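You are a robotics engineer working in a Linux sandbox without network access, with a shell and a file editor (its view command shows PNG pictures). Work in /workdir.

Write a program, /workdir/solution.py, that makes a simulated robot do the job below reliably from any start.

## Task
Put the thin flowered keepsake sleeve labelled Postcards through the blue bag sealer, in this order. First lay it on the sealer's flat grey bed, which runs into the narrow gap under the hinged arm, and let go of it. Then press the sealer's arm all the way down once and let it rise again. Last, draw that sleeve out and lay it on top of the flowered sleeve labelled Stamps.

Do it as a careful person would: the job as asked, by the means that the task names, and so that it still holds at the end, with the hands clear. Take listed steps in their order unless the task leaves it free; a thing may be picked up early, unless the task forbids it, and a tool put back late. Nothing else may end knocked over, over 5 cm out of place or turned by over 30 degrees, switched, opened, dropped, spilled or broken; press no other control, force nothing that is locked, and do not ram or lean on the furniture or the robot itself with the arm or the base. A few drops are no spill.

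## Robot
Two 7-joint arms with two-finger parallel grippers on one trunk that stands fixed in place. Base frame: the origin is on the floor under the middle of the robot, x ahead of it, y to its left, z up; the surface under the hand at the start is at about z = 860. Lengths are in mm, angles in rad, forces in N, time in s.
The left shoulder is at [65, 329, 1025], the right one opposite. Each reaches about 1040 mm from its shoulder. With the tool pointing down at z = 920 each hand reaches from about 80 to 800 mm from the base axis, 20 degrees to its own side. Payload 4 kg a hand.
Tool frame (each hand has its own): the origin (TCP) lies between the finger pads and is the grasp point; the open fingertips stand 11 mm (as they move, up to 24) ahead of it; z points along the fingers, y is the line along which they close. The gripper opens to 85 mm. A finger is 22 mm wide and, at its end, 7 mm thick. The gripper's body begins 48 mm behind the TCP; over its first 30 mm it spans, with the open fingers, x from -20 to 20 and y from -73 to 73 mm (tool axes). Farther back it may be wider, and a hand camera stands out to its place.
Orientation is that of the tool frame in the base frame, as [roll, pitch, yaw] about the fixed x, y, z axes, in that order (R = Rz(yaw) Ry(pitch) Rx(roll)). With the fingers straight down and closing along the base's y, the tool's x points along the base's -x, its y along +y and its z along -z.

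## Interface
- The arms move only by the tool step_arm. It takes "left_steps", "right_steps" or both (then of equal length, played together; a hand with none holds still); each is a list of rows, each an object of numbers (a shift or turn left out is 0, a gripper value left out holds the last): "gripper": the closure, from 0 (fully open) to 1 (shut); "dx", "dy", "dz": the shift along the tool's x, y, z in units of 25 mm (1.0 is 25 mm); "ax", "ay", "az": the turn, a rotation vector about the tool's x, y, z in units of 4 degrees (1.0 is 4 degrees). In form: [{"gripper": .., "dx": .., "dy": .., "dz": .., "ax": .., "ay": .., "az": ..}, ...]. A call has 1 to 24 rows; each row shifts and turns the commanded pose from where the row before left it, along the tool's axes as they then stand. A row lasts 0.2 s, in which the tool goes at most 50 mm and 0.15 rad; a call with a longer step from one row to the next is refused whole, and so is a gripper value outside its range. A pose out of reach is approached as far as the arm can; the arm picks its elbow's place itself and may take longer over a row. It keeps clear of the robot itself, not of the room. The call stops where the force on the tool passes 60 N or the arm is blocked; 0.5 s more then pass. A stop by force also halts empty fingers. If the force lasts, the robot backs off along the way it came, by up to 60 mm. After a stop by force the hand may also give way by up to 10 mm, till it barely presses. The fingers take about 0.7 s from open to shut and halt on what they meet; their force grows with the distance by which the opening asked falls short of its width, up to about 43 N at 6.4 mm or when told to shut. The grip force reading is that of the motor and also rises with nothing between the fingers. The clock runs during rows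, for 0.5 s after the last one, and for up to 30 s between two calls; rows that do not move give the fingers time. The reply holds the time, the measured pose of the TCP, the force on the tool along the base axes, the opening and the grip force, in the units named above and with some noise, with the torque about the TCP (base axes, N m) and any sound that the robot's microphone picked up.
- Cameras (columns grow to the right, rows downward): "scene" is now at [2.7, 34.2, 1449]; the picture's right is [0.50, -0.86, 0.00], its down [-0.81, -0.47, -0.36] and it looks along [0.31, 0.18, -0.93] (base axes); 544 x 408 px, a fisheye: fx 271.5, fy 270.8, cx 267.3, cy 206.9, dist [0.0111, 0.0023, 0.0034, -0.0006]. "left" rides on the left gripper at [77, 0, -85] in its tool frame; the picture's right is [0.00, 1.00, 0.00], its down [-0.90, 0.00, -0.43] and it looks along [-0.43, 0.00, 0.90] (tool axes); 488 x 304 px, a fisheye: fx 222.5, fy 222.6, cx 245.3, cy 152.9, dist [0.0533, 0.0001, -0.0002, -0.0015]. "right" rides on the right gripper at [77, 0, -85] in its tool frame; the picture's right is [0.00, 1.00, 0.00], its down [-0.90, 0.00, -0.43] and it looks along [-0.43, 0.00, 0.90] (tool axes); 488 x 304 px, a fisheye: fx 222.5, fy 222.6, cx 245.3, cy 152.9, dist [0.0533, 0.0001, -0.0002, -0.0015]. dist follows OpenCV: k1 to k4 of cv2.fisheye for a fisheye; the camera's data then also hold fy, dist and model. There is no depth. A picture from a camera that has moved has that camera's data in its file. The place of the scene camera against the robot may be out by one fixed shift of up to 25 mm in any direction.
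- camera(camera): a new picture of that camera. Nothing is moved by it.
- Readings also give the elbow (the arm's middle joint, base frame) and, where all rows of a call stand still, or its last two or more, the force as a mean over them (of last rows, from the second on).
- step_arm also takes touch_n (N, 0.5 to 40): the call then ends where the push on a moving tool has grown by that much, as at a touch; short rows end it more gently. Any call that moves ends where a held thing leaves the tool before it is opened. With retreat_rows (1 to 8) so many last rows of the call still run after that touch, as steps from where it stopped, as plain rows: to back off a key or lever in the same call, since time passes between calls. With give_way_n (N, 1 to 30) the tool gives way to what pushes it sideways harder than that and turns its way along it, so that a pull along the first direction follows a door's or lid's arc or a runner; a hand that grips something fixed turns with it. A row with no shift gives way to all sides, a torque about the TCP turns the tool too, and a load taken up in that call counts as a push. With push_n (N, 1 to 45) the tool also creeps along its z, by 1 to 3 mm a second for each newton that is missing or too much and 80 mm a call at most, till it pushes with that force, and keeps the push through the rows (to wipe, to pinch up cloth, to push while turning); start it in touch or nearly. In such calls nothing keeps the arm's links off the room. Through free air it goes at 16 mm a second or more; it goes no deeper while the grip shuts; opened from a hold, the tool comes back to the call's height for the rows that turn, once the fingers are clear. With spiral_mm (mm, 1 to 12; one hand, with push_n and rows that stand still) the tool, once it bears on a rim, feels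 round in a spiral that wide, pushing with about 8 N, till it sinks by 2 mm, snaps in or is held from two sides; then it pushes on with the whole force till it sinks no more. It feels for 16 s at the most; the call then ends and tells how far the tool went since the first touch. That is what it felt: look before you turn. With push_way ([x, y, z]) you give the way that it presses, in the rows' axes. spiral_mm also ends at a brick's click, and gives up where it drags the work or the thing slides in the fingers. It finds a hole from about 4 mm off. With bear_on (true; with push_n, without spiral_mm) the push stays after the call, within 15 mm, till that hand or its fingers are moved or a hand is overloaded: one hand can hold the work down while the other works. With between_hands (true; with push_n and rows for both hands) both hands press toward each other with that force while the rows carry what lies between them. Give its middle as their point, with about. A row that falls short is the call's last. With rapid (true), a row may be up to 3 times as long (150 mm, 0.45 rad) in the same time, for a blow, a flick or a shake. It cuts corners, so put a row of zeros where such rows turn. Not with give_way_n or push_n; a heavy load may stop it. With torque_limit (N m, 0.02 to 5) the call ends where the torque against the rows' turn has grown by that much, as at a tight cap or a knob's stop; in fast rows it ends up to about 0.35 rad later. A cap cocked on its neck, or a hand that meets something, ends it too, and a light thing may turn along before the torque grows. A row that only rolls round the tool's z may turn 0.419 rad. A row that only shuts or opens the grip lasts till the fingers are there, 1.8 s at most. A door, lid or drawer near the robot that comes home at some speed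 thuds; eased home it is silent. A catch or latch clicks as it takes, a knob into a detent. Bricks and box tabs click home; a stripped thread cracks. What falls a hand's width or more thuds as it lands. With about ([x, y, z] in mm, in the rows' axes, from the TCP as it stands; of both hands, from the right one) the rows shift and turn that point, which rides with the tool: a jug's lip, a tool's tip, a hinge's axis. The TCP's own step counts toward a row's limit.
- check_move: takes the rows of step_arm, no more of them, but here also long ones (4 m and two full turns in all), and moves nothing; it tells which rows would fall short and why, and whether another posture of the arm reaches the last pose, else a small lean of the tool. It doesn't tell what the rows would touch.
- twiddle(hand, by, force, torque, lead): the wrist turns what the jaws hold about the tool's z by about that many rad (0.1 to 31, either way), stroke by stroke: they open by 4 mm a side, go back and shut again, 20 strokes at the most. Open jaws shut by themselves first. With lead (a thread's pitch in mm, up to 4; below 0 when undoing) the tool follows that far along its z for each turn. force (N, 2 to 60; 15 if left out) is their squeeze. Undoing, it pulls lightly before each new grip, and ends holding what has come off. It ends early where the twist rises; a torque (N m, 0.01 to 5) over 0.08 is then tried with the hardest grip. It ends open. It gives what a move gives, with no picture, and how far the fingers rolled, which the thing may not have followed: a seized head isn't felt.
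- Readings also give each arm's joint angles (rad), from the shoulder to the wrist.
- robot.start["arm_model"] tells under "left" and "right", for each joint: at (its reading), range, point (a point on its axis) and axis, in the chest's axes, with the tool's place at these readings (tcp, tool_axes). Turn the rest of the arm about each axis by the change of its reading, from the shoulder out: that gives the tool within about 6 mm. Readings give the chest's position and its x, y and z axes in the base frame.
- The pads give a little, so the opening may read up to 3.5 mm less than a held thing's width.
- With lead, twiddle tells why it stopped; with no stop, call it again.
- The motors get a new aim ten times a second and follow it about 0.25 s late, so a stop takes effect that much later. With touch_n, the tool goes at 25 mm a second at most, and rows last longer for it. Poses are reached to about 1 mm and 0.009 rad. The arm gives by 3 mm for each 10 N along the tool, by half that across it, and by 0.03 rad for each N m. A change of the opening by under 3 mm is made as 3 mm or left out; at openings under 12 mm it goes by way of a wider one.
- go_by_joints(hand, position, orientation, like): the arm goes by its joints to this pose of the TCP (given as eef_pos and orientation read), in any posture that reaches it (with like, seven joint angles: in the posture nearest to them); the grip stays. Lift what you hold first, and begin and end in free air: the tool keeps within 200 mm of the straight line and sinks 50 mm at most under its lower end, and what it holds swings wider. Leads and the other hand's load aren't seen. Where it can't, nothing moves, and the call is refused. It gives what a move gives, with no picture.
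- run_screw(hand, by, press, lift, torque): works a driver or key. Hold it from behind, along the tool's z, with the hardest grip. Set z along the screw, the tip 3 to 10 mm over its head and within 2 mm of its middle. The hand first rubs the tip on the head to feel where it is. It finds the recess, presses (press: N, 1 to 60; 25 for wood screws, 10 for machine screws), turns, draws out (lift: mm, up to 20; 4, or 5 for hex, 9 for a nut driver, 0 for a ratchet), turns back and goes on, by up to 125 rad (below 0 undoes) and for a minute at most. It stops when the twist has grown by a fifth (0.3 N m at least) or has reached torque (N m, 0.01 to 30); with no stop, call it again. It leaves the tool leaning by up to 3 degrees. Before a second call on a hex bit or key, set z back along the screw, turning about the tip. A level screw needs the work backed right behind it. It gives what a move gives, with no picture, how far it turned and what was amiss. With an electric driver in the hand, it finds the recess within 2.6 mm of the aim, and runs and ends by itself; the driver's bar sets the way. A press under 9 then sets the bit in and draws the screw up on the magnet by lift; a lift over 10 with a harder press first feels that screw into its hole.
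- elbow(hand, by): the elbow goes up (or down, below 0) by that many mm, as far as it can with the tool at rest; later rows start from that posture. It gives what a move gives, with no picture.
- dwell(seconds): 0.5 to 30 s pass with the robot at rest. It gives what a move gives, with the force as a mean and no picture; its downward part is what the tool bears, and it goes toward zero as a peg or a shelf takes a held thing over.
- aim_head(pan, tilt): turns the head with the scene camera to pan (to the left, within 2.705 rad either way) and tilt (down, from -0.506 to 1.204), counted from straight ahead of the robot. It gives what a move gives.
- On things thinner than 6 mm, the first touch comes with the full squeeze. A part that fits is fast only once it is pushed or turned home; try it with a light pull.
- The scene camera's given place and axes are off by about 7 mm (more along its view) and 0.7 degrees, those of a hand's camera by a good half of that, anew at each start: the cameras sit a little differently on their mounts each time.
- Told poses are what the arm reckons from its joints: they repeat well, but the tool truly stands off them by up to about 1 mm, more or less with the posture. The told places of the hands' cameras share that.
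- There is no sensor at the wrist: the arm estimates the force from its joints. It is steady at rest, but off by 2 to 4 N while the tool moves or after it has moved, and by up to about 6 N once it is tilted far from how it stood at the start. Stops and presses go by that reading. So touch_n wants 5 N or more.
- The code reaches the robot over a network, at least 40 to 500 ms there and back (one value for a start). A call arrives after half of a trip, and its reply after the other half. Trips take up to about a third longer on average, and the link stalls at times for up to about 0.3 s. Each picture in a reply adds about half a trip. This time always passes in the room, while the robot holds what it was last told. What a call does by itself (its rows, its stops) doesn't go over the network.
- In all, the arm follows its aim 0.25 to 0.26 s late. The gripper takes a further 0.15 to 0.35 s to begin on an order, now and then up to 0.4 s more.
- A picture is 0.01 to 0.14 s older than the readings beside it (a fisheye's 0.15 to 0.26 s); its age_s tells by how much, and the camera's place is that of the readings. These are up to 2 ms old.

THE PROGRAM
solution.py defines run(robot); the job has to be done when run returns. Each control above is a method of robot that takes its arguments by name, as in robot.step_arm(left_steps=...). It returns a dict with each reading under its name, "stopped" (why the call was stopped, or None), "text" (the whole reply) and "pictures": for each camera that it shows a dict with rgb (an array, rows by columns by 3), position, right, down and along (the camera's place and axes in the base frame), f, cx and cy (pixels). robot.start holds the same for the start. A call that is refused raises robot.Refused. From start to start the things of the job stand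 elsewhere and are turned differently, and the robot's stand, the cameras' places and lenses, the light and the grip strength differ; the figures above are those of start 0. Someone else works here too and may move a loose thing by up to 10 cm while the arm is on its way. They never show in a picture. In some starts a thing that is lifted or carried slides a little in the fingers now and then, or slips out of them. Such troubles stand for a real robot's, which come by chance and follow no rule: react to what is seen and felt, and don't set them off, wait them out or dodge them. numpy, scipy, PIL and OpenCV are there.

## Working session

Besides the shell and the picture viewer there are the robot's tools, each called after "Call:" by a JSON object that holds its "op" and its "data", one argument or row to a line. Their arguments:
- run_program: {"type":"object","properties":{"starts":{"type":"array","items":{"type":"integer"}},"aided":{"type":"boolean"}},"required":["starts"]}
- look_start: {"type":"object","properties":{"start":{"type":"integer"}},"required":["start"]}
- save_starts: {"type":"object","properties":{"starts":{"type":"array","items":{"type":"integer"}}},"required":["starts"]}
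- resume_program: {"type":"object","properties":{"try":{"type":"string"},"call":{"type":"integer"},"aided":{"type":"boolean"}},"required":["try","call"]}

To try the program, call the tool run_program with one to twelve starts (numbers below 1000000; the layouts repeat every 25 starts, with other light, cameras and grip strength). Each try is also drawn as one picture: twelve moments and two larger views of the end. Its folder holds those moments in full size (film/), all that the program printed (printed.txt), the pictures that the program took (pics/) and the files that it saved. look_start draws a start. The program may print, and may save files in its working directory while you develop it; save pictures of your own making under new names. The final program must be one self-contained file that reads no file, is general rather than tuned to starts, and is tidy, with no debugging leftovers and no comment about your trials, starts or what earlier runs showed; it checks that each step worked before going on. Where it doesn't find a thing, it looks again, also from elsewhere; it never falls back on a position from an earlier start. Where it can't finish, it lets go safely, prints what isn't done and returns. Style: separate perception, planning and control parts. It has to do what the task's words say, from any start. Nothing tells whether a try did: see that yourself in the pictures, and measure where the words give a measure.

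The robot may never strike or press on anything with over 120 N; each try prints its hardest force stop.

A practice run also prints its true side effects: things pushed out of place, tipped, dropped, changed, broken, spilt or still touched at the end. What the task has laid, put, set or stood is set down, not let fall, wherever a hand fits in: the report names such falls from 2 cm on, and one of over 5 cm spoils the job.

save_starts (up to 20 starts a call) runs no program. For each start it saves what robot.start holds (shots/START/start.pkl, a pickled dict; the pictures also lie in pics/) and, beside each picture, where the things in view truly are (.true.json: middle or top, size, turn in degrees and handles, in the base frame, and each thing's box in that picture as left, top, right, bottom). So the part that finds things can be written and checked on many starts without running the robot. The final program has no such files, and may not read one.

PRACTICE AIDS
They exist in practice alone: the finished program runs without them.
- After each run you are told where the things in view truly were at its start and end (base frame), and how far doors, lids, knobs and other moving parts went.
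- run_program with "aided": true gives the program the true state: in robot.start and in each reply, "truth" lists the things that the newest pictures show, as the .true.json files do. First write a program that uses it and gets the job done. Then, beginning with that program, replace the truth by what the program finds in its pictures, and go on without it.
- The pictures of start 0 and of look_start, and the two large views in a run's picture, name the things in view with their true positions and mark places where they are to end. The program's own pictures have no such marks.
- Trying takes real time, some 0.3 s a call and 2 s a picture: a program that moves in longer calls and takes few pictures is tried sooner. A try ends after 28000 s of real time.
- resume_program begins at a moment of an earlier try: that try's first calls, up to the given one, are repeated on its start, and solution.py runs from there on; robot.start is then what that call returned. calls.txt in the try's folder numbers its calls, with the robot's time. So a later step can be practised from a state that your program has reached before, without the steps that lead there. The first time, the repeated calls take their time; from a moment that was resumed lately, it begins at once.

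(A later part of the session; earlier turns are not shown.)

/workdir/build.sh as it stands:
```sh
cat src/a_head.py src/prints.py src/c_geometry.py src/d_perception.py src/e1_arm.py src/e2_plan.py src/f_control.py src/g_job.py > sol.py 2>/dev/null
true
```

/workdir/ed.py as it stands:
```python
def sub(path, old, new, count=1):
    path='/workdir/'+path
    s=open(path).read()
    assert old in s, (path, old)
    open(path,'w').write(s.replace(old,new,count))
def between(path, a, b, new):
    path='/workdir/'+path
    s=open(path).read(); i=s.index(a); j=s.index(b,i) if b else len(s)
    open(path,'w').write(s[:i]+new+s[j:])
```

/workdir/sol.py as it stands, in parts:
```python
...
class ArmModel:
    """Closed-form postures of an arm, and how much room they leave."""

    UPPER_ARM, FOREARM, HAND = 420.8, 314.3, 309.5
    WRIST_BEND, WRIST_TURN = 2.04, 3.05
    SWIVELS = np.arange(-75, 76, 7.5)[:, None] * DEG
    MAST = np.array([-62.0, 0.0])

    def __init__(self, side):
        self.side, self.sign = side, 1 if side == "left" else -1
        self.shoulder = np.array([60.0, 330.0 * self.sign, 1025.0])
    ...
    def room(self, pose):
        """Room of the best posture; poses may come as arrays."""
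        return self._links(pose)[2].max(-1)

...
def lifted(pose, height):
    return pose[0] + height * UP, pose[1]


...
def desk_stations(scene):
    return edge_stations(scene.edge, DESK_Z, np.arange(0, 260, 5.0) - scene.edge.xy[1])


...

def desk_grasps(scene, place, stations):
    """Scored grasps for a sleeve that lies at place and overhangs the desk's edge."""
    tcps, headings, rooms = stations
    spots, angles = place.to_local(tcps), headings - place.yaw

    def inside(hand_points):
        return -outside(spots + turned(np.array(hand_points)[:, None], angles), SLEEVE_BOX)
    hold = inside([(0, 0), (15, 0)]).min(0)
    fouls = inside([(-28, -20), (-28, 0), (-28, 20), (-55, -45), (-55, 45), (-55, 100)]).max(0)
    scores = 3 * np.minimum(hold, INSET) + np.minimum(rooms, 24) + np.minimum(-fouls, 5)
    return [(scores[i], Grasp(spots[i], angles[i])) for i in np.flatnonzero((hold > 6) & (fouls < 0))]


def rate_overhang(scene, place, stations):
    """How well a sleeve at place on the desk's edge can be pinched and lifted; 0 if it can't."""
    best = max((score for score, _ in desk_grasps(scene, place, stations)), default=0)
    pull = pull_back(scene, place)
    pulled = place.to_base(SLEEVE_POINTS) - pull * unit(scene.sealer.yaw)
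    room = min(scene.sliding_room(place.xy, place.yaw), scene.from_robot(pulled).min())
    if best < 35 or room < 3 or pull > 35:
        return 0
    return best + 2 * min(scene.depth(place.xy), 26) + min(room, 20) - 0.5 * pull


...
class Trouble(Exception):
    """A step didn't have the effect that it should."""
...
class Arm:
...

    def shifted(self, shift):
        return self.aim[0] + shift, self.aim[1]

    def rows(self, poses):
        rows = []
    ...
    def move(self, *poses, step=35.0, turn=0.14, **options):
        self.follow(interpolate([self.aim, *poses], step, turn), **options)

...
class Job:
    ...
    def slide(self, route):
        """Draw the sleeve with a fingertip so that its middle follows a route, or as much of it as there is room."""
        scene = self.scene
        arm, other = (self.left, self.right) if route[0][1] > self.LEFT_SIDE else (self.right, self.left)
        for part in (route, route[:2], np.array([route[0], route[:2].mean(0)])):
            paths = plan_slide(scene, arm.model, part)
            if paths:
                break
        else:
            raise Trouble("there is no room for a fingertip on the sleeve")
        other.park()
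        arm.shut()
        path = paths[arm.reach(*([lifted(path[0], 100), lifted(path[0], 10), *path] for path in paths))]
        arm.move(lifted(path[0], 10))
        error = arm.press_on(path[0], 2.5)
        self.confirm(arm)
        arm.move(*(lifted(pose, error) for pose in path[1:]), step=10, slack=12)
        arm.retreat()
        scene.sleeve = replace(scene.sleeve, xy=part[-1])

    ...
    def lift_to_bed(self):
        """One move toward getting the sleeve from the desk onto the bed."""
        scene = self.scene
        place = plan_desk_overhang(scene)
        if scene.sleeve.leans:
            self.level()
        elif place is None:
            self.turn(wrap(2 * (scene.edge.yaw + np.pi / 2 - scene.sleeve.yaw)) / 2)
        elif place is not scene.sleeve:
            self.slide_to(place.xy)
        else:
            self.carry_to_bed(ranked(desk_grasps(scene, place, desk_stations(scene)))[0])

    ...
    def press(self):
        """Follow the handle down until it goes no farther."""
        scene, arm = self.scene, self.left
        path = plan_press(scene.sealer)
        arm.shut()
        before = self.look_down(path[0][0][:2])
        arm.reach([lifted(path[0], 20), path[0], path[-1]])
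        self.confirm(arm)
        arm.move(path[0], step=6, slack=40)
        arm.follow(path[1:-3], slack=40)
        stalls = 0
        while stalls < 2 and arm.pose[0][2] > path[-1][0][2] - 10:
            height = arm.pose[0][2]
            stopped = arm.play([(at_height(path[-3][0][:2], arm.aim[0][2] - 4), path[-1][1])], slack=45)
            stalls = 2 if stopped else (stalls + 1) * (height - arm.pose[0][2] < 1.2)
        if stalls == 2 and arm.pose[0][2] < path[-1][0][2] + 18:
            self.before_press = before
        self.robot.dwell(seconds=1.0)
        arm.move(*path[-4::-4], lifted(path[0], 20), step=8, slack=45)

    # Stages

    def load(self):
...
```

```bash
cd /workdir; python - <<'E'
from ed import sub
sub("src/f_control.py",'''    def shifted(self, shift):
        return self.aim[0] + shift, self.aim[1]

''','')
sub("src/e2_plan.py","def desk_grasps(scene, place, stations):","def desk_grasps(place, stations):")
sub("src/e2_plan.py","desk_grasps(scene, place, stations))","desk_grasps(place, stations))")
sub("src/g_job.py","desk_grasps(scene, place, desk_stations(scene))","desk_grasps(place, desk_stations(scene))")
sub("src/g_job.py",'''        arm.move(*path[-4::-4], lifted(path[0], 20), step=8, slack=45)
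''','''        arm.move(*path[-4::-4], lifted(path[0], 20), step=8, slack=45)
        if not self.before_press:
            raise Trouble("the sealer's arm didn't come to rest at the bottom")
''')
sub("src/g_job.py",'"""Draw the sleeve with a fingertip so that its middle follows a route, or as much of it as there is room."""','"""Draw the sleeve with a fingertip so that its middle follows a route, as far as there is room."""')
sub("src/e2_plan.py",'''    """Closed-form postures of an arm, and how much room they leave."""
''','''    """Closed-form postures of an arm, and how much room they leave to its limits and to the robot's mast."""
''')
E
grep -n "desk_grasps" src/*.py; grep -h "in_hand" runs/04[12]*/log.txt | awk '{print ($3=="None")?"none":"seen"}' | sort | uniq -c; awk 'length>120' src/*.py; sh build.sh; cp sol.py solution.py; cp sol.py keep/v5.py; python -c "import solution"; diff keep/v4.py solution.py; grep -nE "open\(|truth|pickle|import " solution.py; wc solution.py
```

```text
src/e2_plan.py:240:def desk_grasps(place, stations):
src/e2_plan.py:255:    best = max((score for score, _ in desk_grasps(place, stations)), default=0)
src/g_job.py:221:            self.carry_to_bed(ranked(desk_grasps(place, desk_stations(scene)))[0])
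     32 none
     19 seen
841c841
< def desk_grasps(scene, place, stations):
---
> def desk_grasps(place, stations):
856c856
<     best = max((score for score, _ in desk_grasps(scene, place, stations)), default=0)
---
>     best = max((score for score, _ in desk_grasps(place, stations)), default=0)
1040,1042d1039
<     def shifted(self, shift):
<         return self.aim[0] + shift, self.aim[1]
< 
1308c1305
<         """Draw the sleeve with a fingertip so that its middle follows a route, or as much of it as there is room."""
---
>         """Draw the sleeve with a fingertip so that its middle follows a route, as far as there is room."""
1406c1403
<             self.carry_to_bed(ranked(desk_grasps(scene, place, desk_stations(scene)))[0])
---
>             self.carry_to_bed(ranked(desk_grasps(place, desk_stations(scene)))[0])
1482a1480,1481
>         if not self.before_press:
>             raise Trouble("the sealer's arm didn't come to rest at the bottom")
10:from contextlib import suppress
11:from copy import copy
12:from dataclasses import dataclass, replace
13:from itertools import islice, product
15:import cv2
16:import numpy as np
17:from scipy.spatial.transform import Rotation
 1569  8184 73282 solution.pyTraceback (most recent call last):
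  File "<stdin>", line 15, in <module>
  File "/workdir/ed.py", line 4, in sub
    assert old in s, (path, old)
           ^^^^^^^^
AssertionError: ('/workdir/src/e2_plan.py', '    """Closed-form postures of an arm, and how much room they leave."""\n')
```

```bash
cd /workdir; python - <<'E'
from ed import sub
sub("src/e1_arm.py",'"""Closed-form postures of an arm, and how much room they leave."""','"""Closed-form postures of an arm, and how much room they leave to its limits and to the robot\'s mast."""')
E
awk 'length>120' src/*.py; sh build.sh; cp sol.py solution.py; cp sol.py keep/v5.py; python -c "import solution"; tail -9 solution.py; md5sum solution.py
```

```text
def run(robot):
    job = Job(robot)
    stages = [("finding the things", job.survey), ("laying the sleeve on the bed", job.load),
              ("pressing the arm", job.seal), ("laying the sleeve on the Stamps sleeve", job.stack)]
    while stages and job.persist(stages[0][1]):
        stages.pop(0)
    job.persist(job.park)
    print("Not done: " + "; ".join(name for name, _ in stages) + "." if stages else "Done.")
3369f364e1c6366b3e73ba4859242ec0  solution.py
```

Call:
{"op": "run_program", "data": {
  "starts": [99,1100,2303,3404,4505,5609,6710,7815,8916,10019,11122,12223]
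}}

```text
start 99: the program ran to its end; ended at 472 s after 274 calls; force stops 0; side effects: none; picture: runs/043_start99/film.png
truly, at the start (base frame, mm): keepsake sleeve middle [240.0, 167.0, 861.0], turned -180.0 degrees; bag sealer bed top [440.0, 195.0, 910.0], turned 90.0 degrees; bag sealer arm middle [510.0, 201.0, 976.0], turned to -0.0 degrees (shut 0.0, open 16.0); keepsake sleeve middle [479.0, -127.0, 861.0], turned 28.0 degrees; bag sealer timer dial middle [456.0, 45.0, 884.0], turned to 0.0 degrees (shut 0.0, open 120.0); bag sealer middle [432.0, 180.0, 902.0], turned -90.0 degrees; slide viewer power switch middle [445.0, -330.0, 909.0], turned to -0.0 degrees (shut 0.0, open 40.0); slide viewer middle [540.0, -380.0, 945.0], turned -90.0 degrees; bag sealer cord middle [689.0, 186.0, 875.0]; bag sealer plug middle [788.0, 180.0, 970.0], turned -90.0 degrees; slide viewer focus dial middle [442.0, -415.0, 903.0], turned to 0.0 degrees (shut 0.0, open 180.0)
truly, at the end (base frame, mm): keepsake sleeve middle [466.0, -130.0, 864.0], turned 8.0 degrees; bag sealer bed top [440.0, 195.0, 910.0], turned 90.0 degrees; bag sealer arm middle [510.0, 201.0, 976.0], turned to -0.0 degrees (shut 0.0, open 16.0); keepsake sleeve middle [479.0, -127.0, 861.0], turned 28.0 degrees; photo slide middle [360.0, -550.0, 865.0], turned -90.0 degrees; photo slide middle [300.0, -550.0, 865.0], turned -90.0 degrees; photo slide middle [360.0, -610.0, 865.0], turned -90.0 degrees; slide tray middle [330.0, -610.0, 866.0], turned 90.0 degrees; photo slide middle [300.0, -610.0, 865.0], turned -90.0 degrees; slide viewer focus dial middle [442.0, -415.0, 903.0], turned to 0.0 degrees (shut 0.0, open 180.0); photo slide middle [360.0, -670.0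, 865.0], turned -90.0 degrees; photo slide middle [300.0, -670.0, 865.0], turned -90.0 degrees; slide viewer power switch middle [445.0, -330.0, 909.0], turned to -0.0 degrees (shut 0.0, open 40.0); slide viewer middle [540.0, -380.0, 945.0], turned -90.0 degrees; bag sealer middle [433.0, 180.0, 902.0], turned -90.0 degrees; brass bangle middle [290.0, -820.0, 866.0], turned 90.0 degrees
truly, parts that move: bag sealer arm turns from 0 (shut) to 16 (open) degrees: -0 at the start, -0 to 14.7 on the way, -0 at the end; bag sealer timer dial turns from 0 (shut) to 120 (open) degrees: 0 at the start, 0 to 0 on the way, 0 at the end; slide viewer power switch turns from 0 (shut) to 40 (open) degrees: -0 at the start, -0 to -0 on the way, -0 at the end; slide viewer focus dial turns from 0 (shut) to 180 (open) degrees: 0 at the start, 0 to 0 on the way, 0 at the end
Trouble: the sleeve isn't where it was.
Done.

start 1100: the program ran to its end; ended at 311 s after 226 calls; force stops 0; side effects: none; picture: runs/043_start1100/film.png
truly, at the start (base frame, mm): keepsake sleeve middle [242.0, 149.0, 861.0], turned 1.0 degrees; bag sealer bed top [440.0, 195.0, 910.0], turned 90.0 degrees; bag sealer arm middle [510.0, 201.0, 976.0], turned to -0.0 degrees (shut 0.0, open 16.0); keepsake sleeve middle [330.0, -182.0, 861.0], turned 109.0 degrees; bag sealer timer dial middle [456.0, 45.0, 884.0], turned to 0.0 degrees (shut 0.0, open 120.0); bag sealer middle [432.0, 180.0, 902.0], turned -90.0 degrees; slide viewer power switch middle [445.0, -330.0, 909.0], turned to -0.0 degrees (shut 0.0, open 40.0); small carton middle [670.0, -20.0, 1560.0], turned -89.0 degrees
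truly, at the end (base frame, mm): keepsake sleeve middle [330.0, -172.0, 864.0], turned -96.0 degrees; bag sealer bed top [440.0, 195.0, 910.0], turned 90.0 degrees; bag sealer arm middle [510.0, 201.0, 976.0], turned to -0.0 degrees (shut 0.0, open 16.0); keepsake sleeve middle [330.0, -182.0, 861.0], turned 109.0 degrees; photo slide middle [300.0, -550.0, 865.0], turned -90.0 degrees; photo slide middle [360.0, -550.0, 865.0], turned -90.0 degrees; slide tray middle [330.0, -610.0, 866.0], turned 90.0 degrees; photo slide middle [300.0, -610.0, 865.0], turned -90.0 degrees; photo slide middle [360.0, -610.0, 865.0], turned -90.0 degrees; slide viewer focus dial middle [442.0, -415.0, 903.0], turned to 0.0 degrees (shut 0.0, open 180.0); photo slide middle [300.0, -670.0, 865.0], turned -90.0 degrees; photo slide middle [360.0, -670.0, 865.0], turned -90.0 degrees; slide viewer power switch middle [445.0, -330.0, 909.0], turned to -0.0 degrees (shut 0.0, open 40.0); slide viewer middle [540.0, -380.0, 945.0], turned -90.0 degrees; bag sealer middle [432.0, 180.0, 902.0], turned -90.0 degrees; brass bangle middle [290.0, -820.0, 866.0], turned 90.0 degrees
truly, parts that move: bag sealer arm turns from 0 (shut) to 16 (open) degrees: -0 at the start, -0 to 14.7 on the way, -0 at the end; bag sealer timer dial turns from 0 (shut) to 120 (open) degrees: 0 at the start, 0 to 0 on the way, 0 at the end; slide viewer power switch turns from 0 (shut) to 40 (open) degrees: -0 at the start, -0 to -0 on the way, -0 at the end; slide viewer focus dial turns from 0 (shut) to 180 (open) degrees: 0 at the start, 0 to 0 on the way, 0 at the end; ultrasonic cleaner lid turns from 0 (shut) to 100 (open) degrees: -0 at the start, -0 to -0 on the way, -0 at the end
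Done.

start 2303: the program ran to its end; ended at 366 s after 254 calls; force stops 0; side effects: none; picture: runs/043_start2303/film.png
truly, at the start (base frame, mm): keepsake sleeve middle [200.0, 136.0, 861.0], turned -173.0 degrees; bag sealer bed top [390.0, 95.0, 910.0], turned 90.0 degrees; bag sealer arm middle [460.0, 101.0, 976.0], turned to -0.0 degrees (shut 0.0, open 16.0); keepsake sleeve middle [334.0, -272.0, 861.0], turned 76.0 degrees; bag sealer middle [382.0, 80.0, 902.0], turned -90.0 degrees; bag sealer timer dial middle [406.0, -55.0, 884.0], turned to 0.0 degrees (shut 0.0, open 120.0); slide viewer power switch middle [395.0, -430.0, 909.0], turned to -0.0 degrees (shut 0.0, open 40.0); small carton middle [620.0, -120.0, 1560.0], turned -89.0 degrees; bag sealer cord middle [639.0, 86.0, 875.0]; small carton middle [620.0, 150.0, 1560.0], turned -91.0 degrees; bag sealer plug middle [738.0, 80.0, 970.0], turned -90.0 degrees
truly, at the end (base frame, mm): keepsake sleeve middle [339.0, -283.0, 864.0], turned -104.0 degrees; bag sealer bed top [390.0, 95.0, 910.0], turned 90.0 degrees; bag sealer arm middle [460.0, 101.0, 976.0], turned to -0.0 degrees (shut 0.0, open 16.0); keepsake sleeve middle [334.0, -273.0, 861.0], turned 75.0 degrees; slide viewer focus dial middle [392.0, -515.0, 903.0], turned to 0.0 degrees (shut 0.0, open 180.0); slide viewer power switch middle [395.0, -430.0, 909.0], turned to -0.0 degrees (shut 0.0, open 40.0); slide viewer middle [490.0, -480.0, 945.0], turned -90.0 degrees; photo slide middle [310.0, -650.0, 865.0], turned -90.0 degrees; photo slide middle [250.0, -650.0, 865.0], turned -90.0 degrees; photo slide middle [310.0, -710.0, 865.0], turned -90.0 degrees; slide tray middle [280.0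, -710.0, 866.0], turned 90.0 degrees; photo slide middle [250.0, -710.0, 865.0], turned -90.0 degrees; photo slide middle [310.0, -770.0, 865.0], turned -90.0 degrees; photo slide middle [250.0, -770.0, 865.0], turned -90.0 degrees; slide viewer plug middle [738.0, -600.0, 970.0], turned -90.0 degrees; bag sealer middle [383.0, 80.0, 902.0], turned -90.0 degrees
truly, parts that move: bag sealer arm turns from 0 (shut) to 16 (open) degrees: -0 at the start, -0 to 14.6 on the way, -0 at the end; bag sealer timer dial turns from 0 (shut) to 120 (open) degrees: 0 at the start, 0 to 0 on the way, 0 at the end; slide viewer power switch turns from 0 (shut) to 40 (open) degrees: -0 at the start, -0 to -0 on the way, -0 at the end; slide viewer focus dial turns from 0 (shut) to 180 (open) degrees: 0 at the start, 0 to 0 on the way, 0 at the end
Done.

start 3404: the program ran to its end; ended at 369 s after 278 calls; force stops 0; side effects: none; picture: runs/043_start3404/film.png
truly, at the start (base frame, mm): keepsake sleeve middle [250.0, 151.0, 861.0], turned -9.0 degrees; bag sealer bed top [440.0, 145.0, 910.0], turned 90.0 degrees; bag sealer arm middle [510.0, 151.0, 976.0], turned to -0.0 degrees (shut 0.0, open 16.0); keepsake sleeve middle [279.0, -354.0, 861.0], turned 40.0 degrees; bag sealer timer dial middle [456.0, -5.0, 884.0], turned to 0.0 degrees (shut 0.0, open 120.0); slide viewer power switch middle [445.0, -380.0, 909.0], turned to -0.0 degrees (shut 0.0, open 40.0); bag sealer middle [432.0, 130.0, 902.0], turned -90.0 degrees; slide viewer middle [540.0, -430.0, 945.0], turned -90.0 degrees; slide viewer focus dial middle [442.0, -465.0, 903.0], turned to 0.0 degrees (shut 0.0, open 180.0)
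truly, at the end (base frame, mm): keepsake sleeve middle [286.0, -343.0, 864.0], turned -115.0 degrees; bag sealer bed top [440.0, 145.0, 910.0], turned 90.0 degrees; bag sealer arm middle [510.0, 151.0, 976.0], turned to -0.0 degrees (shut 0.0, open 16.0); keepsake sleeve middle [279.0, -354.0, 861.0], turned 40.0 degrees; slide viewer focus dial middle [442.0, -465.0, 903.0], turned to 0.0 degrees (shut 0.0, open 180.0); photo slide middle [360.0, -600.0, 865.0], turned -90.0 degrees; photo slide middle [300.0, -600.0, 865.0], turned -90.0 degrees; slide tray middle [330.0, -660.0, 866.0], turned 90.0 degrees; photo slide middle [360.0, -660.0, 865.0], turned -90.0 degrees; photo slide middle [300.0, -660.0, 865.0], turned -90.0 degrees; slide viewer power switch middle [445.0, -380.0, 909.0], turned to -0.0 degrees (shut 0.0, open 40.0); photo slide middle [360.0, -720.0, 865.0], turned -90.0 degrees; photo slide middle [300.0, -720.0, 865.0], turned -90.0 degrees; slide viewer middle [540.0, -430.0, 945.0], turned -90.0 degrees; bag sealer middle [433.0, 130.0, 902.0], turned -90.0 degrees; brass bangle middle [290.0, -870.0, 866.0], turned 90.0 degrees
truly, parts that move: bag sealer arm turns from 0 (shut) to 16 (open) degrees: -0 at the start, -0 to 14.7 on the way, -0 at the end; bag sealer timer dial turns from 0 (shut) to 120 (open) degrees: 0 at the start, 0 to 0 on the way, 0 at the end; slide viewer power switch turns from 0 (shut) to 40 (open) degrees: -0 at the start, -0 to -0 on the way, -0 at the end; slide viewer focus dial turns from 0 (shut) to 180 (open) degrees: 0 at the start, 0 to 0 on the way, 0 at the end
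Trouble: the sleeve isn't where it was.
Done.

start 4505: the program ran to its end; ended at 397 s after 263 calls; force stops 0; side effects: none; picture: runs/043_start4505/film.png
truly, at the start (base frame, mm): keepsake sleeve middle [190.0, 118.0, 861.0], turned -180.0 degrees; bag sealer bed top [390.0, 145.0, 910.0], turned 90.0 degrees; bag sealer arm middle [460.0, 151.0, 976.0], turned to -0.0 degrees (shut 0.0, open 16.0); keepsake sleeve middle [488.0, -185.0, 861.0], turned 23.0 degrees; bag sealer timer dial middle [406.0, -5.0, 884.0], turned to 0.0 degrees (shut 0.0, open 120.0); bag sealer middle [382.0, 130.0, 902.0], turned -90.0 degrees; slide viewer power switch middle [395.0, -380.0, 909.0], turned to -0.0 degrees (shut 0.0, open 40.0); bag sealer cord middle [639.0, 137.0, 875.0]; bag sealer plug middle [738.0, 130.0, 970.0], turned -90.0 degrees; slide viewer middle [490.0, -430.0, 945.0], turned -90.0 degrees; slide viewer focus dial middle [392.0, -465.0, 903.0], turned to 0.0 degrees (shut 0.0, open 180.0)
truly, at the end (base frame, mm): keepsake sleeve middle [479.0, -184.0, 864.0], turned 4.0 degrees; bag sealer bed top [390.0, 145.0, 910.0], turned 90.0 degrees; bag sealer arm middle [460.0, 151.0, 976.0], turned to -0.0 degrees (shut 0.0, open 16.0); keepsake sleeve middle [488.0, -185.0, 861.0], turned 23.0 degrees; slide viewer focus dial middle [392.0, -465.0, 903.0], turned to 0.0 degrees (shut 0.0, open 180.0); photo slide middle [310.0, -600.0, 865.0], turned -90.0 degrees; slide viewer power switch middle [395.0, -380.0, 909.0], turned to -0.0 degrees (shut 0.0, open 40.0); photo slide middle [250.0, -600.0, 865.0], turned -90.0 degrees; slide viewer middle [490.0, -430.0, 945.0], turned -90.0 degrees; photo slide middle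 [310.0, -660.0, 865.0], turned -90.0 degrees; slide tray middle [280.0, -660.0, 866.0], turned 90.0 degrees; photo slide middle [250.0, -660.0, 865.0], turned -90.0 degrees; photo slide middle [310.0, -720.0, 865.0], turned -90.0 degrees; photo slide middle [250.0, -720.0, 865.0], turned -90.0 degrees; bag sealer middle [382.0, 130.0, 902.0], turned -90.0 degrees; slide viewer plug middle [738.0, -550.0, 970.0], turned -90.0 degrees
truly, parts that move: bag sealer arm turns from 0 (shut) to 16 (open) degrees: -0 at the start, -0 to 14.6 on the way, -0 at the end; bag sealer timer dial turns from 0 (shut) to 120 (open) degrees: 0 at the start, 0 to 0 on the way, 0 at the end; slide viewer power switch turns from 0 (shut) to 40 (open) degrees: -0 at the start, -0 to -0 on the way, -0 at the end; slide viewer focus dial turns from 0 (shut) to 180 (open) degrees: 0 at the start, 0 to 0 on the way, 0 at the end
Done.

start 5609: the program ran to its end; ended at 293 s after 219 calls; force stops 0; side effects: none; picture: runs/043_start5609/film.png
truly, at the start (base frame, mm): keepsake sleeve middle [191.0, 76.0, 861.0], turned -178.0 degrees; bag sealer bed top [390.0, 195.0, 910.0], turned 90.0 degrees; bag sealer arm middle [460.0, 201.0, 976.0], turned to -0.0 degrees (shut 0.0, open 16.0); keepsake sleeve middle [256.0, -158.0, 861.0], turned 116.0 degrees; bag sealer timer dial middle [406.0, 45.0, 884.0], turned to 0.0 degrees (shut 0.0, open 120.0); bag sealer middle [382.0, 180.0, 902.0], turned -90.0 degrees; slide viewer power switch middle [395.0, -330.0, 909.0], turned to -0.0 degrees (shut 0.0, open 40.0); slide viewer middle [490.0, -380.0, 945.0], turned -90.0 degrees; slide viewer focus dial middle [392.0, -415.0, 903.0], turned to 0.0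 degrees (shut 0.0, open 180.0); small carton middle [620.0, 250.0, 1560.0], turned -91.0 degrees
truly, at the end (base frame, mm): keepsake sleeve middle [258.0, -155.0, 864.0], turned -100.0 degrees; bag sealer bed top [390.0, 195.0, 910.0], turned 90.0 degrees; bag sealer arm middle [460.0, 201.0, 976.0], turned to -0.0 degrees (shut 0.0, open 16.0); keepsake sleeve middle [256.0, -158.0, 861.0], turned 116.0 degrees; photo slide middle [310.0, -550.0, 865.0], turned -90.0 degrees; slide viewer focus dial middle [392.0, -415.0, 903.0], turned to 0.0 degrees (shut 0.0, open 180.0); photo slide middle [310.0, -610.0, 865.0], turned -90.0 degrees; photo slide middle [250.0, -550.0, 865.0], turned -90.0 degrees; slide tray middle [280.0, -610.0, 866.0], turned 90.0 degrees; photo slide middle [250.0, -610.0, 865.0], turned -90.0 degrees; photo slide middle [310.0, -670.0, 865.0], turned -90.0 degrees; photo slide middle [250.0, -670.0, 865.0], turned -90.0 degrees; slide viewer middle [490.0, -380.0, 945.0], turned -90.0 degrees; slide viewer power switch middle [395.0, -330.0, 909.0], turned to -0.0 degrees (shut 0.0, open 40.0); bag sealer middle [383.0, 180.0, 902.0], turned -90.0 degrees; brass bangle middle [240.0, -820.0, 866.0], turned 90.0 degrees
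truly, parts that move: bag sealer arm turns from 0 (shut) to 16 (open) degrees: -0 at the start, -0 to 14.6 on the way, -0 at the end; bag sealer timer dial turns from 0 (shut) to 120 (open) degrees: 0 at the start, 0 to 0 on the way, 0 at the end; slide viewer power switch turns from 0 (shut) to 40 (open) degrees: -0 at the start, -0 to -0 on the way, -0 at the end; slide viewer focus dial turns from 0 (shut) to 180 (open) degrees: 0 at the start, 0 to 0 on the way, 0 at the end
Done.

start 6710: the program ran to its end; ended at 370 s after 253 calls; force stops 0; side effects: none; picture: runs/043_start6710/film.png
truly, at the start (base frame, mm): keepsake sleeve middle [240.0, 118.0, 861.0], turned -180.0 degrees; bag sealer bed top [440.0, 145.0, 910.0], turned 90.0 degrees; bag sealer arm middle [510.0, 151.0, 976.0], turned to -0.0 degrees (shut 0.0, open 16.0); keepsake sleeve middle [287.0, -372.0, 861.0], turned -18.0 degrees; bag sealer middle [432.0, 130.0, 902.0], turned -90.0 degrees; slide viewer power switch middle [445.0, -380.0, 909.0], turned to -0.0 degrees (shut 0.0, open 40.0); bag sealer timer dial middle [456.0, -5.0, 884.0], turned to 0.0 degrees (shut 0.0, open 120.0); slide viewer middle [540.0, -430.0, 945.0], turned -90.0 degrees; slide viewer focus dial middle [442.0, -465.0, 903.0], turned to 0.0 degrees (shut 0.0, open 180.0); bag sealer cord middle [689.0, 137.0, 875.0]; bag sealer plug middle [788.0, 130.0, 970.0], turned -90.0 degrees
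truly, at the end (base frame, mm): keepsake sleeve middle [293.0, -374.0, 864.0], turned -46.0 degrees; bag sealer bed top [440.0, 145.0, 910.0], turned 90.0 degrees; bag sealer arm middle [510.0, 151.0, 976.0], turned to -0.0 degrees (shut 0.0, open 16.0); keepsake sleeve middle [287.0, -372.0, 861.0], turned -18.0 degrees; slide viewer focus dial middle [442.0, -465.0, 903.0], turned to 0.0 degrees (shut 0.0, open 180.0); photo slide middle [300.0, -600.0, 865.0], turned -90.0 degrees; photo slide middle [360.0, -600.0, 865.0], turned -90.0 degrees; photo slide middle [300.0, -660.0, 865.0], turned -90.0 degrees; slide tray middle [330.0, -660.0, 866.0], turned 90.0 degrees; photo slide middle [360.0, -660.0, 865.0], turned -90.0 degrees; slide viewer power switch middle [445.0, -380.0, 909.0], turned to -0.0 degrees (shut 0.0, open 40.0); photo slide middle [300.0, -720.0, 865.0], turned -90.0 degrees; photo slide middle [360.0, -720.0, 865.0], turned -90.0 degrees; slide viewer middle [540.0, -430.0, 945.0], turned -90.0 degrees; bag sealer middle [432.0, 130.0, 902.0], turned -90.0 degrees; brass bangle middle [290.0, -870.0, 866.0], turned 90.0 degrees
truly, parts that move: bag sealer arm turns from 0 (shut) to 16 (open) degrees: -0 at the start, -0 to 14.6 on the way, -0 at the end; slide viewer power switch turns from 0 (shut) to 40 (open) degrees: -0 at the start, -0 to -0 on the way, -0 at the end; bag sealer timer dial turns from 0 (shut) to 120 (open) degrees: 0 at the start, 0 to 0 on the way, 0 at the end; slide viewer focus dial turns from 0 (shut) to 180 (open) degrees: 0 at the start, 0 to 0 on the way, 0 at the end
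Done.

start 7815: the program ran to its end; ended at 384 s after 244 calls; force stops 0; side effects: none; picture: runs/043_start7815/film.png
truly, at the start (base frame, mm): keepsake sleeve middle [305.0, 132.0, 861.0], turned -5.0 degrees; bag sealer bed top [490.0, 145.0, 910.0], turned 90.0 degrees; bag sealer arm middle [560.0, 151.0, 976.0], turned to -0.0 degrees (shut 0.0, open 16.0); keepsake sleeve middle [535.0, -143.0, 861.0], turned 78.0 degrees; bag sealer timer dial middle [506.0, -5.0, 884.0], turned to 0.0 degrees (shut 0.0, open 120.0); bag sealer middle [482.0, 130.0, 902.0], turned -90.0 degrees; slide viewer power switch middle [495.0, -380.0, 909.0], turned to -0.0 degrees (shut 0.0, open 40.0)
truly, at the end (base frame, mm): keepsake sleeve middle [530.0, -144.0, 864.0], turned 9.0 degrees; bag sealer bed top [490.0, 145.0, 910.0], turned 90.0 degrees; bag sealer arm middle [560.0, 151.0, 976.0], turned to -0.0 degrees (shut 0.0, open 16.0); keepsake sleeve middle [535.0, -143.0, 861.0], turned 78.0 degrees; photo slide middle [350.0, -600.0, 865.0], turned -90.0 degrees; photo slide middle [410.0, -600.0, 865.0], turned -90.0 degrees; slide viewer focus dial middle [492.0, -465.0, 903.0], turned to 0.0 degrees (shut 0.0, open 180.0); photo slide middle [350.0, -660.0, 865.0], turned -90.0 degrees; slide tray middle [380.0, -660.0, 866.0], turned 90.0 degrees; photo slide middle [410.0, -660.0, 865.0], turned -90.0 degrees; slide viewer power switch middle [495.0, -380.0, 909.0], turned to -0.0 degrees (shut 0.0, open 40.0); photo slide middle [350.0, -720.0, 865.0], turned -90.0 degrees; photo slide middle [410.0, -720.0, 865.0], turned -90.0 degrees; slide viewer middle [590.0, -430.0, 945.0], turned -90.0 degrees; brass bangle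 middle [340.0, -870.0, 866.0], turned 90.0 degrees; bag sealer middle [483.0, 130.0, 902.0], turned -90.0 degrees
truly, parts that move: bag sealer arm turns from 0 (shut) to 16 (open) degrees: -0 at the start, -0 to 14.7 on the way, -0 at the end; bag sealer timer dial turns from 0 (shut) to 120 (open) degrees: 0 at the start, 0 to 0 on the way, 0 at the end; slide viewer power switch turns from 0 (shut) to 40 (open) degrees: -0 at the start, -0 to -0 on the way, -0 at the end; slide viewer focus dial turns from 0 (shut) to 180 (open) degrees: 0 at the start, 0 to 0 on the way, 0 at the end; safe three key slides from 0 (shut) to 3 (open) mm: -0 at the start, -0 to -0 on the way, -0 at the end
Trouble: the sleeve isn't where it was.
Done.

start 8916: the program ran to its end; ended at 443 s after 296 calls; force stops 0; side effects: none; picture: runs/043_start8916/film.png
truly, at the start (base frame, mm): keepsake sleeve middle [246.0, 160.0, 861.0], turned -174.0 degrees; bag sealer bed top [440.0, 145.0, 910.0], turned 90.0 degrees; bag sealer arm middle [510.0, 151.0, 976.0], turned to -0.0 degrees (shut 0.0, open 16.0); keepsake sleeve middle [295.0, -198.0, 861.0], turned -154.0 degrees; bag sealer timer dial middle [456.0, -5.0, 884.0], turned to 0.0 degrees (shut 0.0, open 120.0); bag sealer middle [432.0, 130.0, 902.0], turned -90.0 degrees; slide viewer power switch middle [445.0, -380.0, 909.0], turned to -0.0 degrees (shut 0.0, open 40.0); slide viewer middle [540.0, -430.0, 945.0], turned -90.0 degrees; slide viewer focus dial middle [442.0, -465.0, 903.0], turned to 0.0 degrees (shut 0.0, open 180.0)
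truly, at the end (base frame, mm): keepsake sleeve middle [296.0, -196.0, 864.0], turned -120.0 degrees; bag sealer bed top [440.0, 145.0, 910.0], turned 90.0 degrees; bag sealer arm middle [510.0, 151.0, 976.0], turned to -0.0 degrees (shut 0.0, open 16.0); keepsake sleeve middle [295.0, -198.0, 861.0], turned -154.0 degrees; slide viewer focus dial middle [442.0, -465.0, 903.0], turned to 0.0 degrees (shut 0.0, open 180.0); photo slide middle [360.0, -600.0, 865.0], turned -90.0 degrees; photo slide middle [300.0, -600.0, 865.0], turned -90.0 degrees; photo slide middle [360.0, -660.0, 865.0], turned -90.0 degrees; slide tray middle [330.0, -660.0, 866.0], turned 90.0 degrees; photo slide middle [300.0, -660.0, 865.0], turned -90.0 degrees; slide viewer power switch middle [445.0, -380.0, 909.0], turned to -0.0 degrees (shut 0.0, open 40.0); photo slide middle [360.0, -720.0, 865.0], turned -90.0 degrees; photo slide middle [300.0, -720.0, 865.0], turned -90.0 degrees; slide viewer middle [540.0, -430.0, 945.0], turned -90.0 degrees; bag sealer middle [433.0, 130.0, 902.0], turned -90.0 degrees; brass bangle middle [290.0, -870.0, 866.0], turned 90.0 degrees
truly, parts that move: bag sealer arm turns from 0 (shut) to 16 (open) degrees: -0 at the start, -0 to 14.6 on the way, -0 at the end; bag sealer timer dial turns from 0 (shut) to 120 (open) degrees: 0 at the start, 0 to 0 on the way, 0 at the end; slide viewer power switch turns from 0 (shut) to 40 (open) degrees: -0 at the start, -0 to -0 on the way, -0 at the end; slide viewer focus dial turns from 0 (shut) to 180 (open) degrees: 0 at the start, 0 to 0 on the way, 0 at the end
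Trouble: the sleeve isn't where it was.
Done.

start 10019: the program ran to its end; ended at 384 s after 240 calls; force stops 0; side effects: none; picture: runs/043_start10019/film.png
truly, at the start (base frame, mm): keepsake sleeve middle [244.0, 224.0, 861.0], turned 5.0 degrees; bag sealer bed top [440.0, 145.0, 910.0], turned 90.0 degrees; bag sealer arm middle [510.0, 151.0, 976.0], turned to -0.0 degrees (shut 0.0, open 16.0); keepsake sleeve middle [430.0, -195.0, 861.0], turned 137.0 degrees; bag sealer timer dial middle [456.0, -5.0, 884.0], turned to 0.0 degrees (shut 0.0, open 120.0); bag sealer middle [432.0, 130.0, 902.0], turned -90.0 degrees; slide viewer power switch middle [445.0, -380.0, 909.0], turned to -0.0 degrees (shut 0.0, open 40.0); bag sealer cord middle [689.0, 136.0, 875.0]; bag sealer plug middle [788.0, 130.0, 970.0], turned -90.0 degrees; slide viewer middle [540.0, -430.0, 945.0], turned -90.0 degrees
truly, at the end (base frame, mm): keepsake sleeve middle [416.0, -187.0, 864.0], turned -24.0 degrees; bag sealer bed top [440.0, 145.0, 910.0], turned 90.0 degrees; bag sealer arm middle [510.0, 151.0, 976.0], turned to -0.0 degrees (shut 0.0, open 16.0); keepsake sleeve middle [430.0, -195.0, 861.0], turned 137.0 degrees; slide viewer focus dial middle [442.0, -465.0, 903.0], turned to 0.0 degrees (shut 0.0, open 180.0); photo slide middle [300.0, -600.0, 865.0], turned -90.0 degrees; photo slide middle [360.0, -600.0, 865.0], turned -90.0 degrees; slide tray middle [330.0, -660.0, 866.0], turned 90.0 degrees; photo slide middle [300.0, -660.0, 865.0], turned -90.0 degrees; photo slide middle [360.0, -660.0, 865.0], turned -90.0 degrees; slide viewer power switch middle [445.0, -380.0, 909.0], turned to -0.0 degrees (shut 0.0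, open 40.0); photo slide middle [300.0, -720.0, 865.0], turned -90.0 degrees; photo slide middle [360.0, -720.0, 865.0], turned -90.0 degrees; slide viewer middle [540.0, -430.0, 945.0], turned -90.0 degrees; bag sealer middle [433.0, 130.0, 902.0], turned -90.0 degrees; brass bangle middle [290.0, -870.0, 866.0], turned 90.0 degrees
truly, parts that move: bag sealer arm turns from 0 (shut) to 16 (open) degrees: -0 at the start, -0 to 14.7 on the way, -0 at the end; bag sealer timer dial turns from 0 (shut) to 120 (open) degrees: 0 at the start, 0 to 0 on the way, 0 at the end; slide viewer power switch turns from 0 (shut) to 40 (open) degrees: -0 at the start, -0 to -0 on the way, -0 at the end; slide viewer focus dial turns from 0 (shut) to 180 (open) degrees: 0 at the start, 0 to 0 on the way, 0 at the end
Trouble: the sleeve isn't where it was.
Done.

start 11122: the program ran to its end; ended at 326 s after 247 calls; force stops 0; side effects: none; picture: runs/043_start11122/film.png
truly, at the start (base frame, mm): keepsake sleeve middle [207.0, 144.0, 861.0], turned -173.0 degrees; bag sealer bed top [390.0, 145.0, 910.0], turned 90.0 degrees; bag sealer arm middle [460.0, 151.0, 976.0], turned to -0.0 degrees (shut 0.0, open 16.0); keepsake sleeve middle [264.0, -251.0, 861.0], turned 11.0 degrees; bag sealer timer dial middle [406.0, -5.0, 884.0], turned to 0.0 degrees (shut 0.0, open 120.0); bag sealer middle [382.0, 130.0, 902.0], turned -90.0 degrees; slide viewer power switch middle [395.0, -380.0, 909.0], turned to -0.0 degrees (shut 0.0, open 40.0); slide viewer middle [490.0, -430.0, 945.0], turned -90.0 degrees; slide viewer focus dial middle [392.0, -465.0, 903.0], turned to 0.0 degrees (shut 0.0, open 180.0)
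truly, at the end (base frame, mm): keepsake sleeve middle [266.0, -242.0, 864.0], turned -120.0 degrees; bag sealer bed top [390.0, 145.0, 910.0], turned 90.0 degrees; bag sealer arm middle [460.0, 151.0, 976.0], turned to -0.0 degrees (shut 0.0, open 16.0); keepsake sleeve middle [264.0, -251.0, 861.0], turned 11.0 degrees; slide viewer focus dial middle [392.0, -465.0, 903.0], turned to 0.0 degrees (shut 0.0, open 180.0); photo slide middle [310.0, -600.0, 865.0], turned -90.0 degrees; photo slide middle [250.0, -600.0, 865.0], turned -90.0 degrees; slide viewer power switch middle [395.0, -380.0, 909.0], turned to -0.0 degrees (shut 0.0, open 40.0); photo slide middle [310.0, -660.0, 865.0], turned -90.0 degrees; slide viewer middle [490.0, -430.0, 945.0], turned -90.0 degrees; slide tray middle [280.0, -660.0, 866.0], turned 90.0 degrees; photo slide middle [250.0, -660.0, 865.0], turned -90.0 degrees; photo slide middle [310.0, -720.0, 865.0], turned -90.0 degrees; photo slide middle [250.0, -720.0, 865.0], turned -90.0 degrees; bag sealer middle [382.0, 130.0, 902.0], turned -90.0 degrees; brass bangle middle [240.0, -870.0, 866.0], turned 90.0 degrees
truly, parts that move: bag sealer arm turns from 0 (shut) to 16 (open) degrees: -0 at the start, -0 to 14.6 on the way, -0 at the end; bag sealer timer dial turns from 0 (shut) to 120 (open) degrees: 0 at the start, 0 to 0 on the way, 0 at the end; slide viewer power switch turns from 0 (shut) to 40 (open) degrees: -0 at the start, -0 to -0 on the way, -0 at the end; slide viewer focus dial turns from 0 (shut) to 180 (open) degrees: 0 at the start, 0 to 0 on the way, 0 at the end
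Done.

start 12223: the program ran to its end; ended at 577 s after 337 calls; force stops 0; side effects: none; picture: runs/043_start12223/film.png
truly, at the start (base frame, mm): keepsake sleeve middle [190.0, 118.0, 861.0], turned -180.0 degrees; bag sealer bed top [390.0, 145.0, 910.0], turned 90.0 degrees; bag sealer arm middle [460.0, 151.0, 976.0], turned to -0.0 degrees (shut 0.0, open 16.0); keepsake sleeve middle [248.0, -177.0, 861.0], turned -164.0 degrees; bag sealer timer dial middle [406.0, -5.0, 884.0], turned to 0.0 degrees (shut 0.0, open 120.0); bag sealer middle [382.0, 130.0, 902.0], turned -90.0 degrees; bag sealer cord middle [639.0, 137.0, 875.0]; slide viewer power switch middle [395.0, -380.0, 909.0], turned to -0.0 degrees (shut 0.0, open 40.0); bag sealer plug middle [738.0, 130.0, 970.0], turned -90.0 degrees; slide viewer middle [490.0, -430.0, 945.0], turned -90.0 degrees
truly, at the end (base frame, mm): keepsake sleeve middle [252.0, -169.0, 864.0], turned -120.0 degrees; bag sealer bed top [390.0, 145.0, 910.0], turned 90.0 degrees; bag sealer arm middle [460.0, 151.0, 976.0], turned to -0.0 degrees (shut 0.0, open 16.0); keepsake sleeve middle [248.0, -177.0, 861.0], turned -164.0 degrees; slide viewer focus dial middle [392.0, -465.0, 903.0], turned to 0.0 degrees (shut 0.0, open 180.0); photo slide middle [310.0, -600.0, 865.0], turned -90.0 degrees; photo slide middle [250.0, -600.0, 865.0], turned -90.0 degrees; slide viewer power switch middle [395.0, -380.0, 909.0], turned to -0.0 degrees (shut 0.0, open 40.0); slide viewer middle [490.0, -430.0, 945.0], turned -90.0 degrees; photo slide middle [310.0, -660.0, 865.0], turned -90.0 degrees; slide tray middle [280.0, -660.0, 866.0], turned 90.0 degrees; photo slide middle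 [250.0, -660.0, 865.0], turned -90.0 degrees; photo slide middle [310.0, -720.0, 865.0], turned -90.0 degrees; photo slide middle [250.0, -720.0, 865.0], turned -90.0 degrees; bag sealer middle [382.0, 130.0, 902.0], turned -90.0 degrees; brass bangle middle [240.0, -870.0, 866.0], turned 90.0 degrees
truly, parts that move: bag sealer arm turns from 0 (shut) to 16 (open) degrees: -0 at the start, -0 to 14.6 on the way, -0 at the end; bag sealer timer dial turns from 0 (shut) to 120 (open) degrees: 0 at the start, 0 to 0 on the way, 0 at the end; slide viewer power switch turns from 0 (shut) to 40 (open) degrees: -0 at the start, -0 to -0 on the way, -0 at the end; slide viewer focus dial turns from 0 (shut) to 180 (open) degrees: 0 at the start, 0 to 0 on the way, 0 at the end
Trouble: the sleeve isn't where it was.
Done.
```

```bash
cd /workdir; d=runs/043_start12223; grep -n "dwell" $d/calls.txt | grep -v "0\.5" | cut -c1-160; sed -n 1,4p $d/calls.txt | cut -c1-160; ls $d/pics | sed -n '1,6p'; ls $d/pics | wc -l; sed -n 1,20p t_mask.py | cut -c1-160; grep -h "in_hand (" runs/04[12]*/log.txt | cut -c1-90
```

```text
6:6 10.8 s dwell
11:11 24.4 s dwell
16:16 32.1 s dwell
20:20 37.3 s dwell
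24:24 42.5 s dwell
28:28 46.7 s dwell
32:32 52.5 s dwell
34:34 55.0 s dwell
41:41 64.7 s dwell
49:49 77.7 s dwell
55:55 87.5 s dwell
59:59 93.0 s dwell
65:65 103.7 s dwell
71:71 116.8 s dwell
80:80 135.6 s dwell
88:88 148.2 s dwell
94:94 157.3 s dwell
107:107 182.2 s dwell
115:115 197.4 s dwell
119:119 201.5 s dwell
126:126 211.9 s dwell
132:132 221.1 s dwell
144:144 243.1 s dwell
154:154 261.8 s dwell
161:161 272.3 s dwell
167:167 280.6 s dwell
179:179 302.7 s dwell
189:189 321.6 s dwell
201:201 343.8 s dwell
211:211 364.8 s dwell
218:218 375.4 s dwell
224:224 383.8 s dwell
236:236 406.0 s dwell
246:246 424.5 s dwell
253:253 435.6 s dwell
259:259 444.4 s dwell
263:263 448.8 s dwell
267:267 453.6 s dwell
271:271 458.1 s dwell
282:282 474.0 s dwell
287:287 483.6 s dwell
291:291 487.8 s dwell
298:298 498.1 s dwell
304:304 508.0 s dwell
306:306 510.7 s dwell
315:315 528.5 s dwell
323:323 549.7 s dwell
325:325 551.8 s dwell
334:334 573.7 s dwell
336:336 576.1 s dwell
1 1.4 s aim_head
2 1.9 s check_move
3 6.0 s step_arm
4 6.4 s check_move
000_left.json
000_left.png
000_right.json
000_right.png
000_scene.json
000_scene.png
104
from t_plan import *
import json,glob,re
def load(p):
    j=json.load(open(p[:-4]+'.json'));d={k:(np.array(v) if isinstance(v,list) else v) for k,v in j.items()}
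    d['rgb']=cv2.imread(p)[...,::-1].copy();return d
if __name__=='__main__':
  E=Eyes(None)
  for s in (27,30,34,37,38,41,43,46,49):
    sc=scene_of(s%25);P=sorted(glob.glob(f'runs/025_start{s}/pics/*_scene.png'))
    T=sorted(glob.glob(f'runs/025_start{s}/pics/*_left.png'))
    o=str(s)
    v=View(load(P[-1]));post=E.find(POSTCARDS,v,sc.stamps.xy,130)
    if post is None: print(s,'none');continue
    pl,score=E.patterns[STAMPS].find(v.without(post),[sc.stamps],130)
    print(s,'off',post.xy-sc.stamps.xy,'masked',pl.xy-sc.stamps.xy,f'{wrap(pl.yaw-sc.stamps.yaw)/DEG:.0f} {score:.2f}','unmasked %.2f'%E.patterns[STAMPS].find(v
    # a virtual cover on a free Stamps sleeve
    v=View(load(P[1]));o='   covers:'
    for d in (40,60,100):
      for a in (0,90,180,270):
        cover=replace(sc.stamps,xy=sc.stamps.to_base(d*unit(a*DEG)))
287#217 in_hand (329,-172,958 y-5 t24) expected (331,-168,960 y-4 t24)
361#266 in_hand (305,-194,1019 y-25 t42) expected (309,-193,1022 y-25 t42)
363#281 in_hand (329,-267,944 y-16 t42) expected (333,-265,947 y-15 t42)
307#210 in_hand (289,-333,960 y-26 t24) expected (291,-334,960 y-26 t24)
330#236 in_hand (277,-226,959 y-6 t24) expected (283,-225,960 y-6 t24)
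359#231 in_hand (368,-192,1021 y-0 t42) expected (372,-193,1021 y-0 t42)
299#213 in_hand (256,-148,951 y-11 t33) expected (257,-146,953 y-10 t33)
312#237 in_hand (286,-240,960 y-6 t24) expected (291,-239,961 y-5 t24)
375#235 in_hand (351,-129,934 y-21 t42) expected (359,-117,946 y-21 t42)
383#241 in_hand (359,-117,933 y-21 t42) expected (359,-117,933 y-21 t42)
273#213 in_hand (397,-147,947 y4 t42) expected (399,-146,948 y4 t42)
381#235 in_hand (289,-186,950 y-30 t33) expected (295,-185,953 y-30 t33)
330#238 in_hand (254,-116,945 y-10 t42) expected (259,-116,946 y-10 t42)
310#231 in_hand (411,-186,960 y65 t24) expected (412,-186,960 y64 t24)
406#243 in_hand (393,-196,1013 y-6 t42) expected (398,-189,1021 y-6 t42)
414#249 in_hand (397,-188,939 y-6 t42) expected (398,-189,938 y-6 t42)
326#261 in_hand (255,-223,961 y-16 t24) expected (264,-228,960 y-15 t24)
332#267 in_hand (263,-237,953 y-31 t33) expected (265,-235,954 y-31 t33)
349#265 in_hand (245,-163,951 y-31 t33) expected (251,-163,953 y-30 t33)
```

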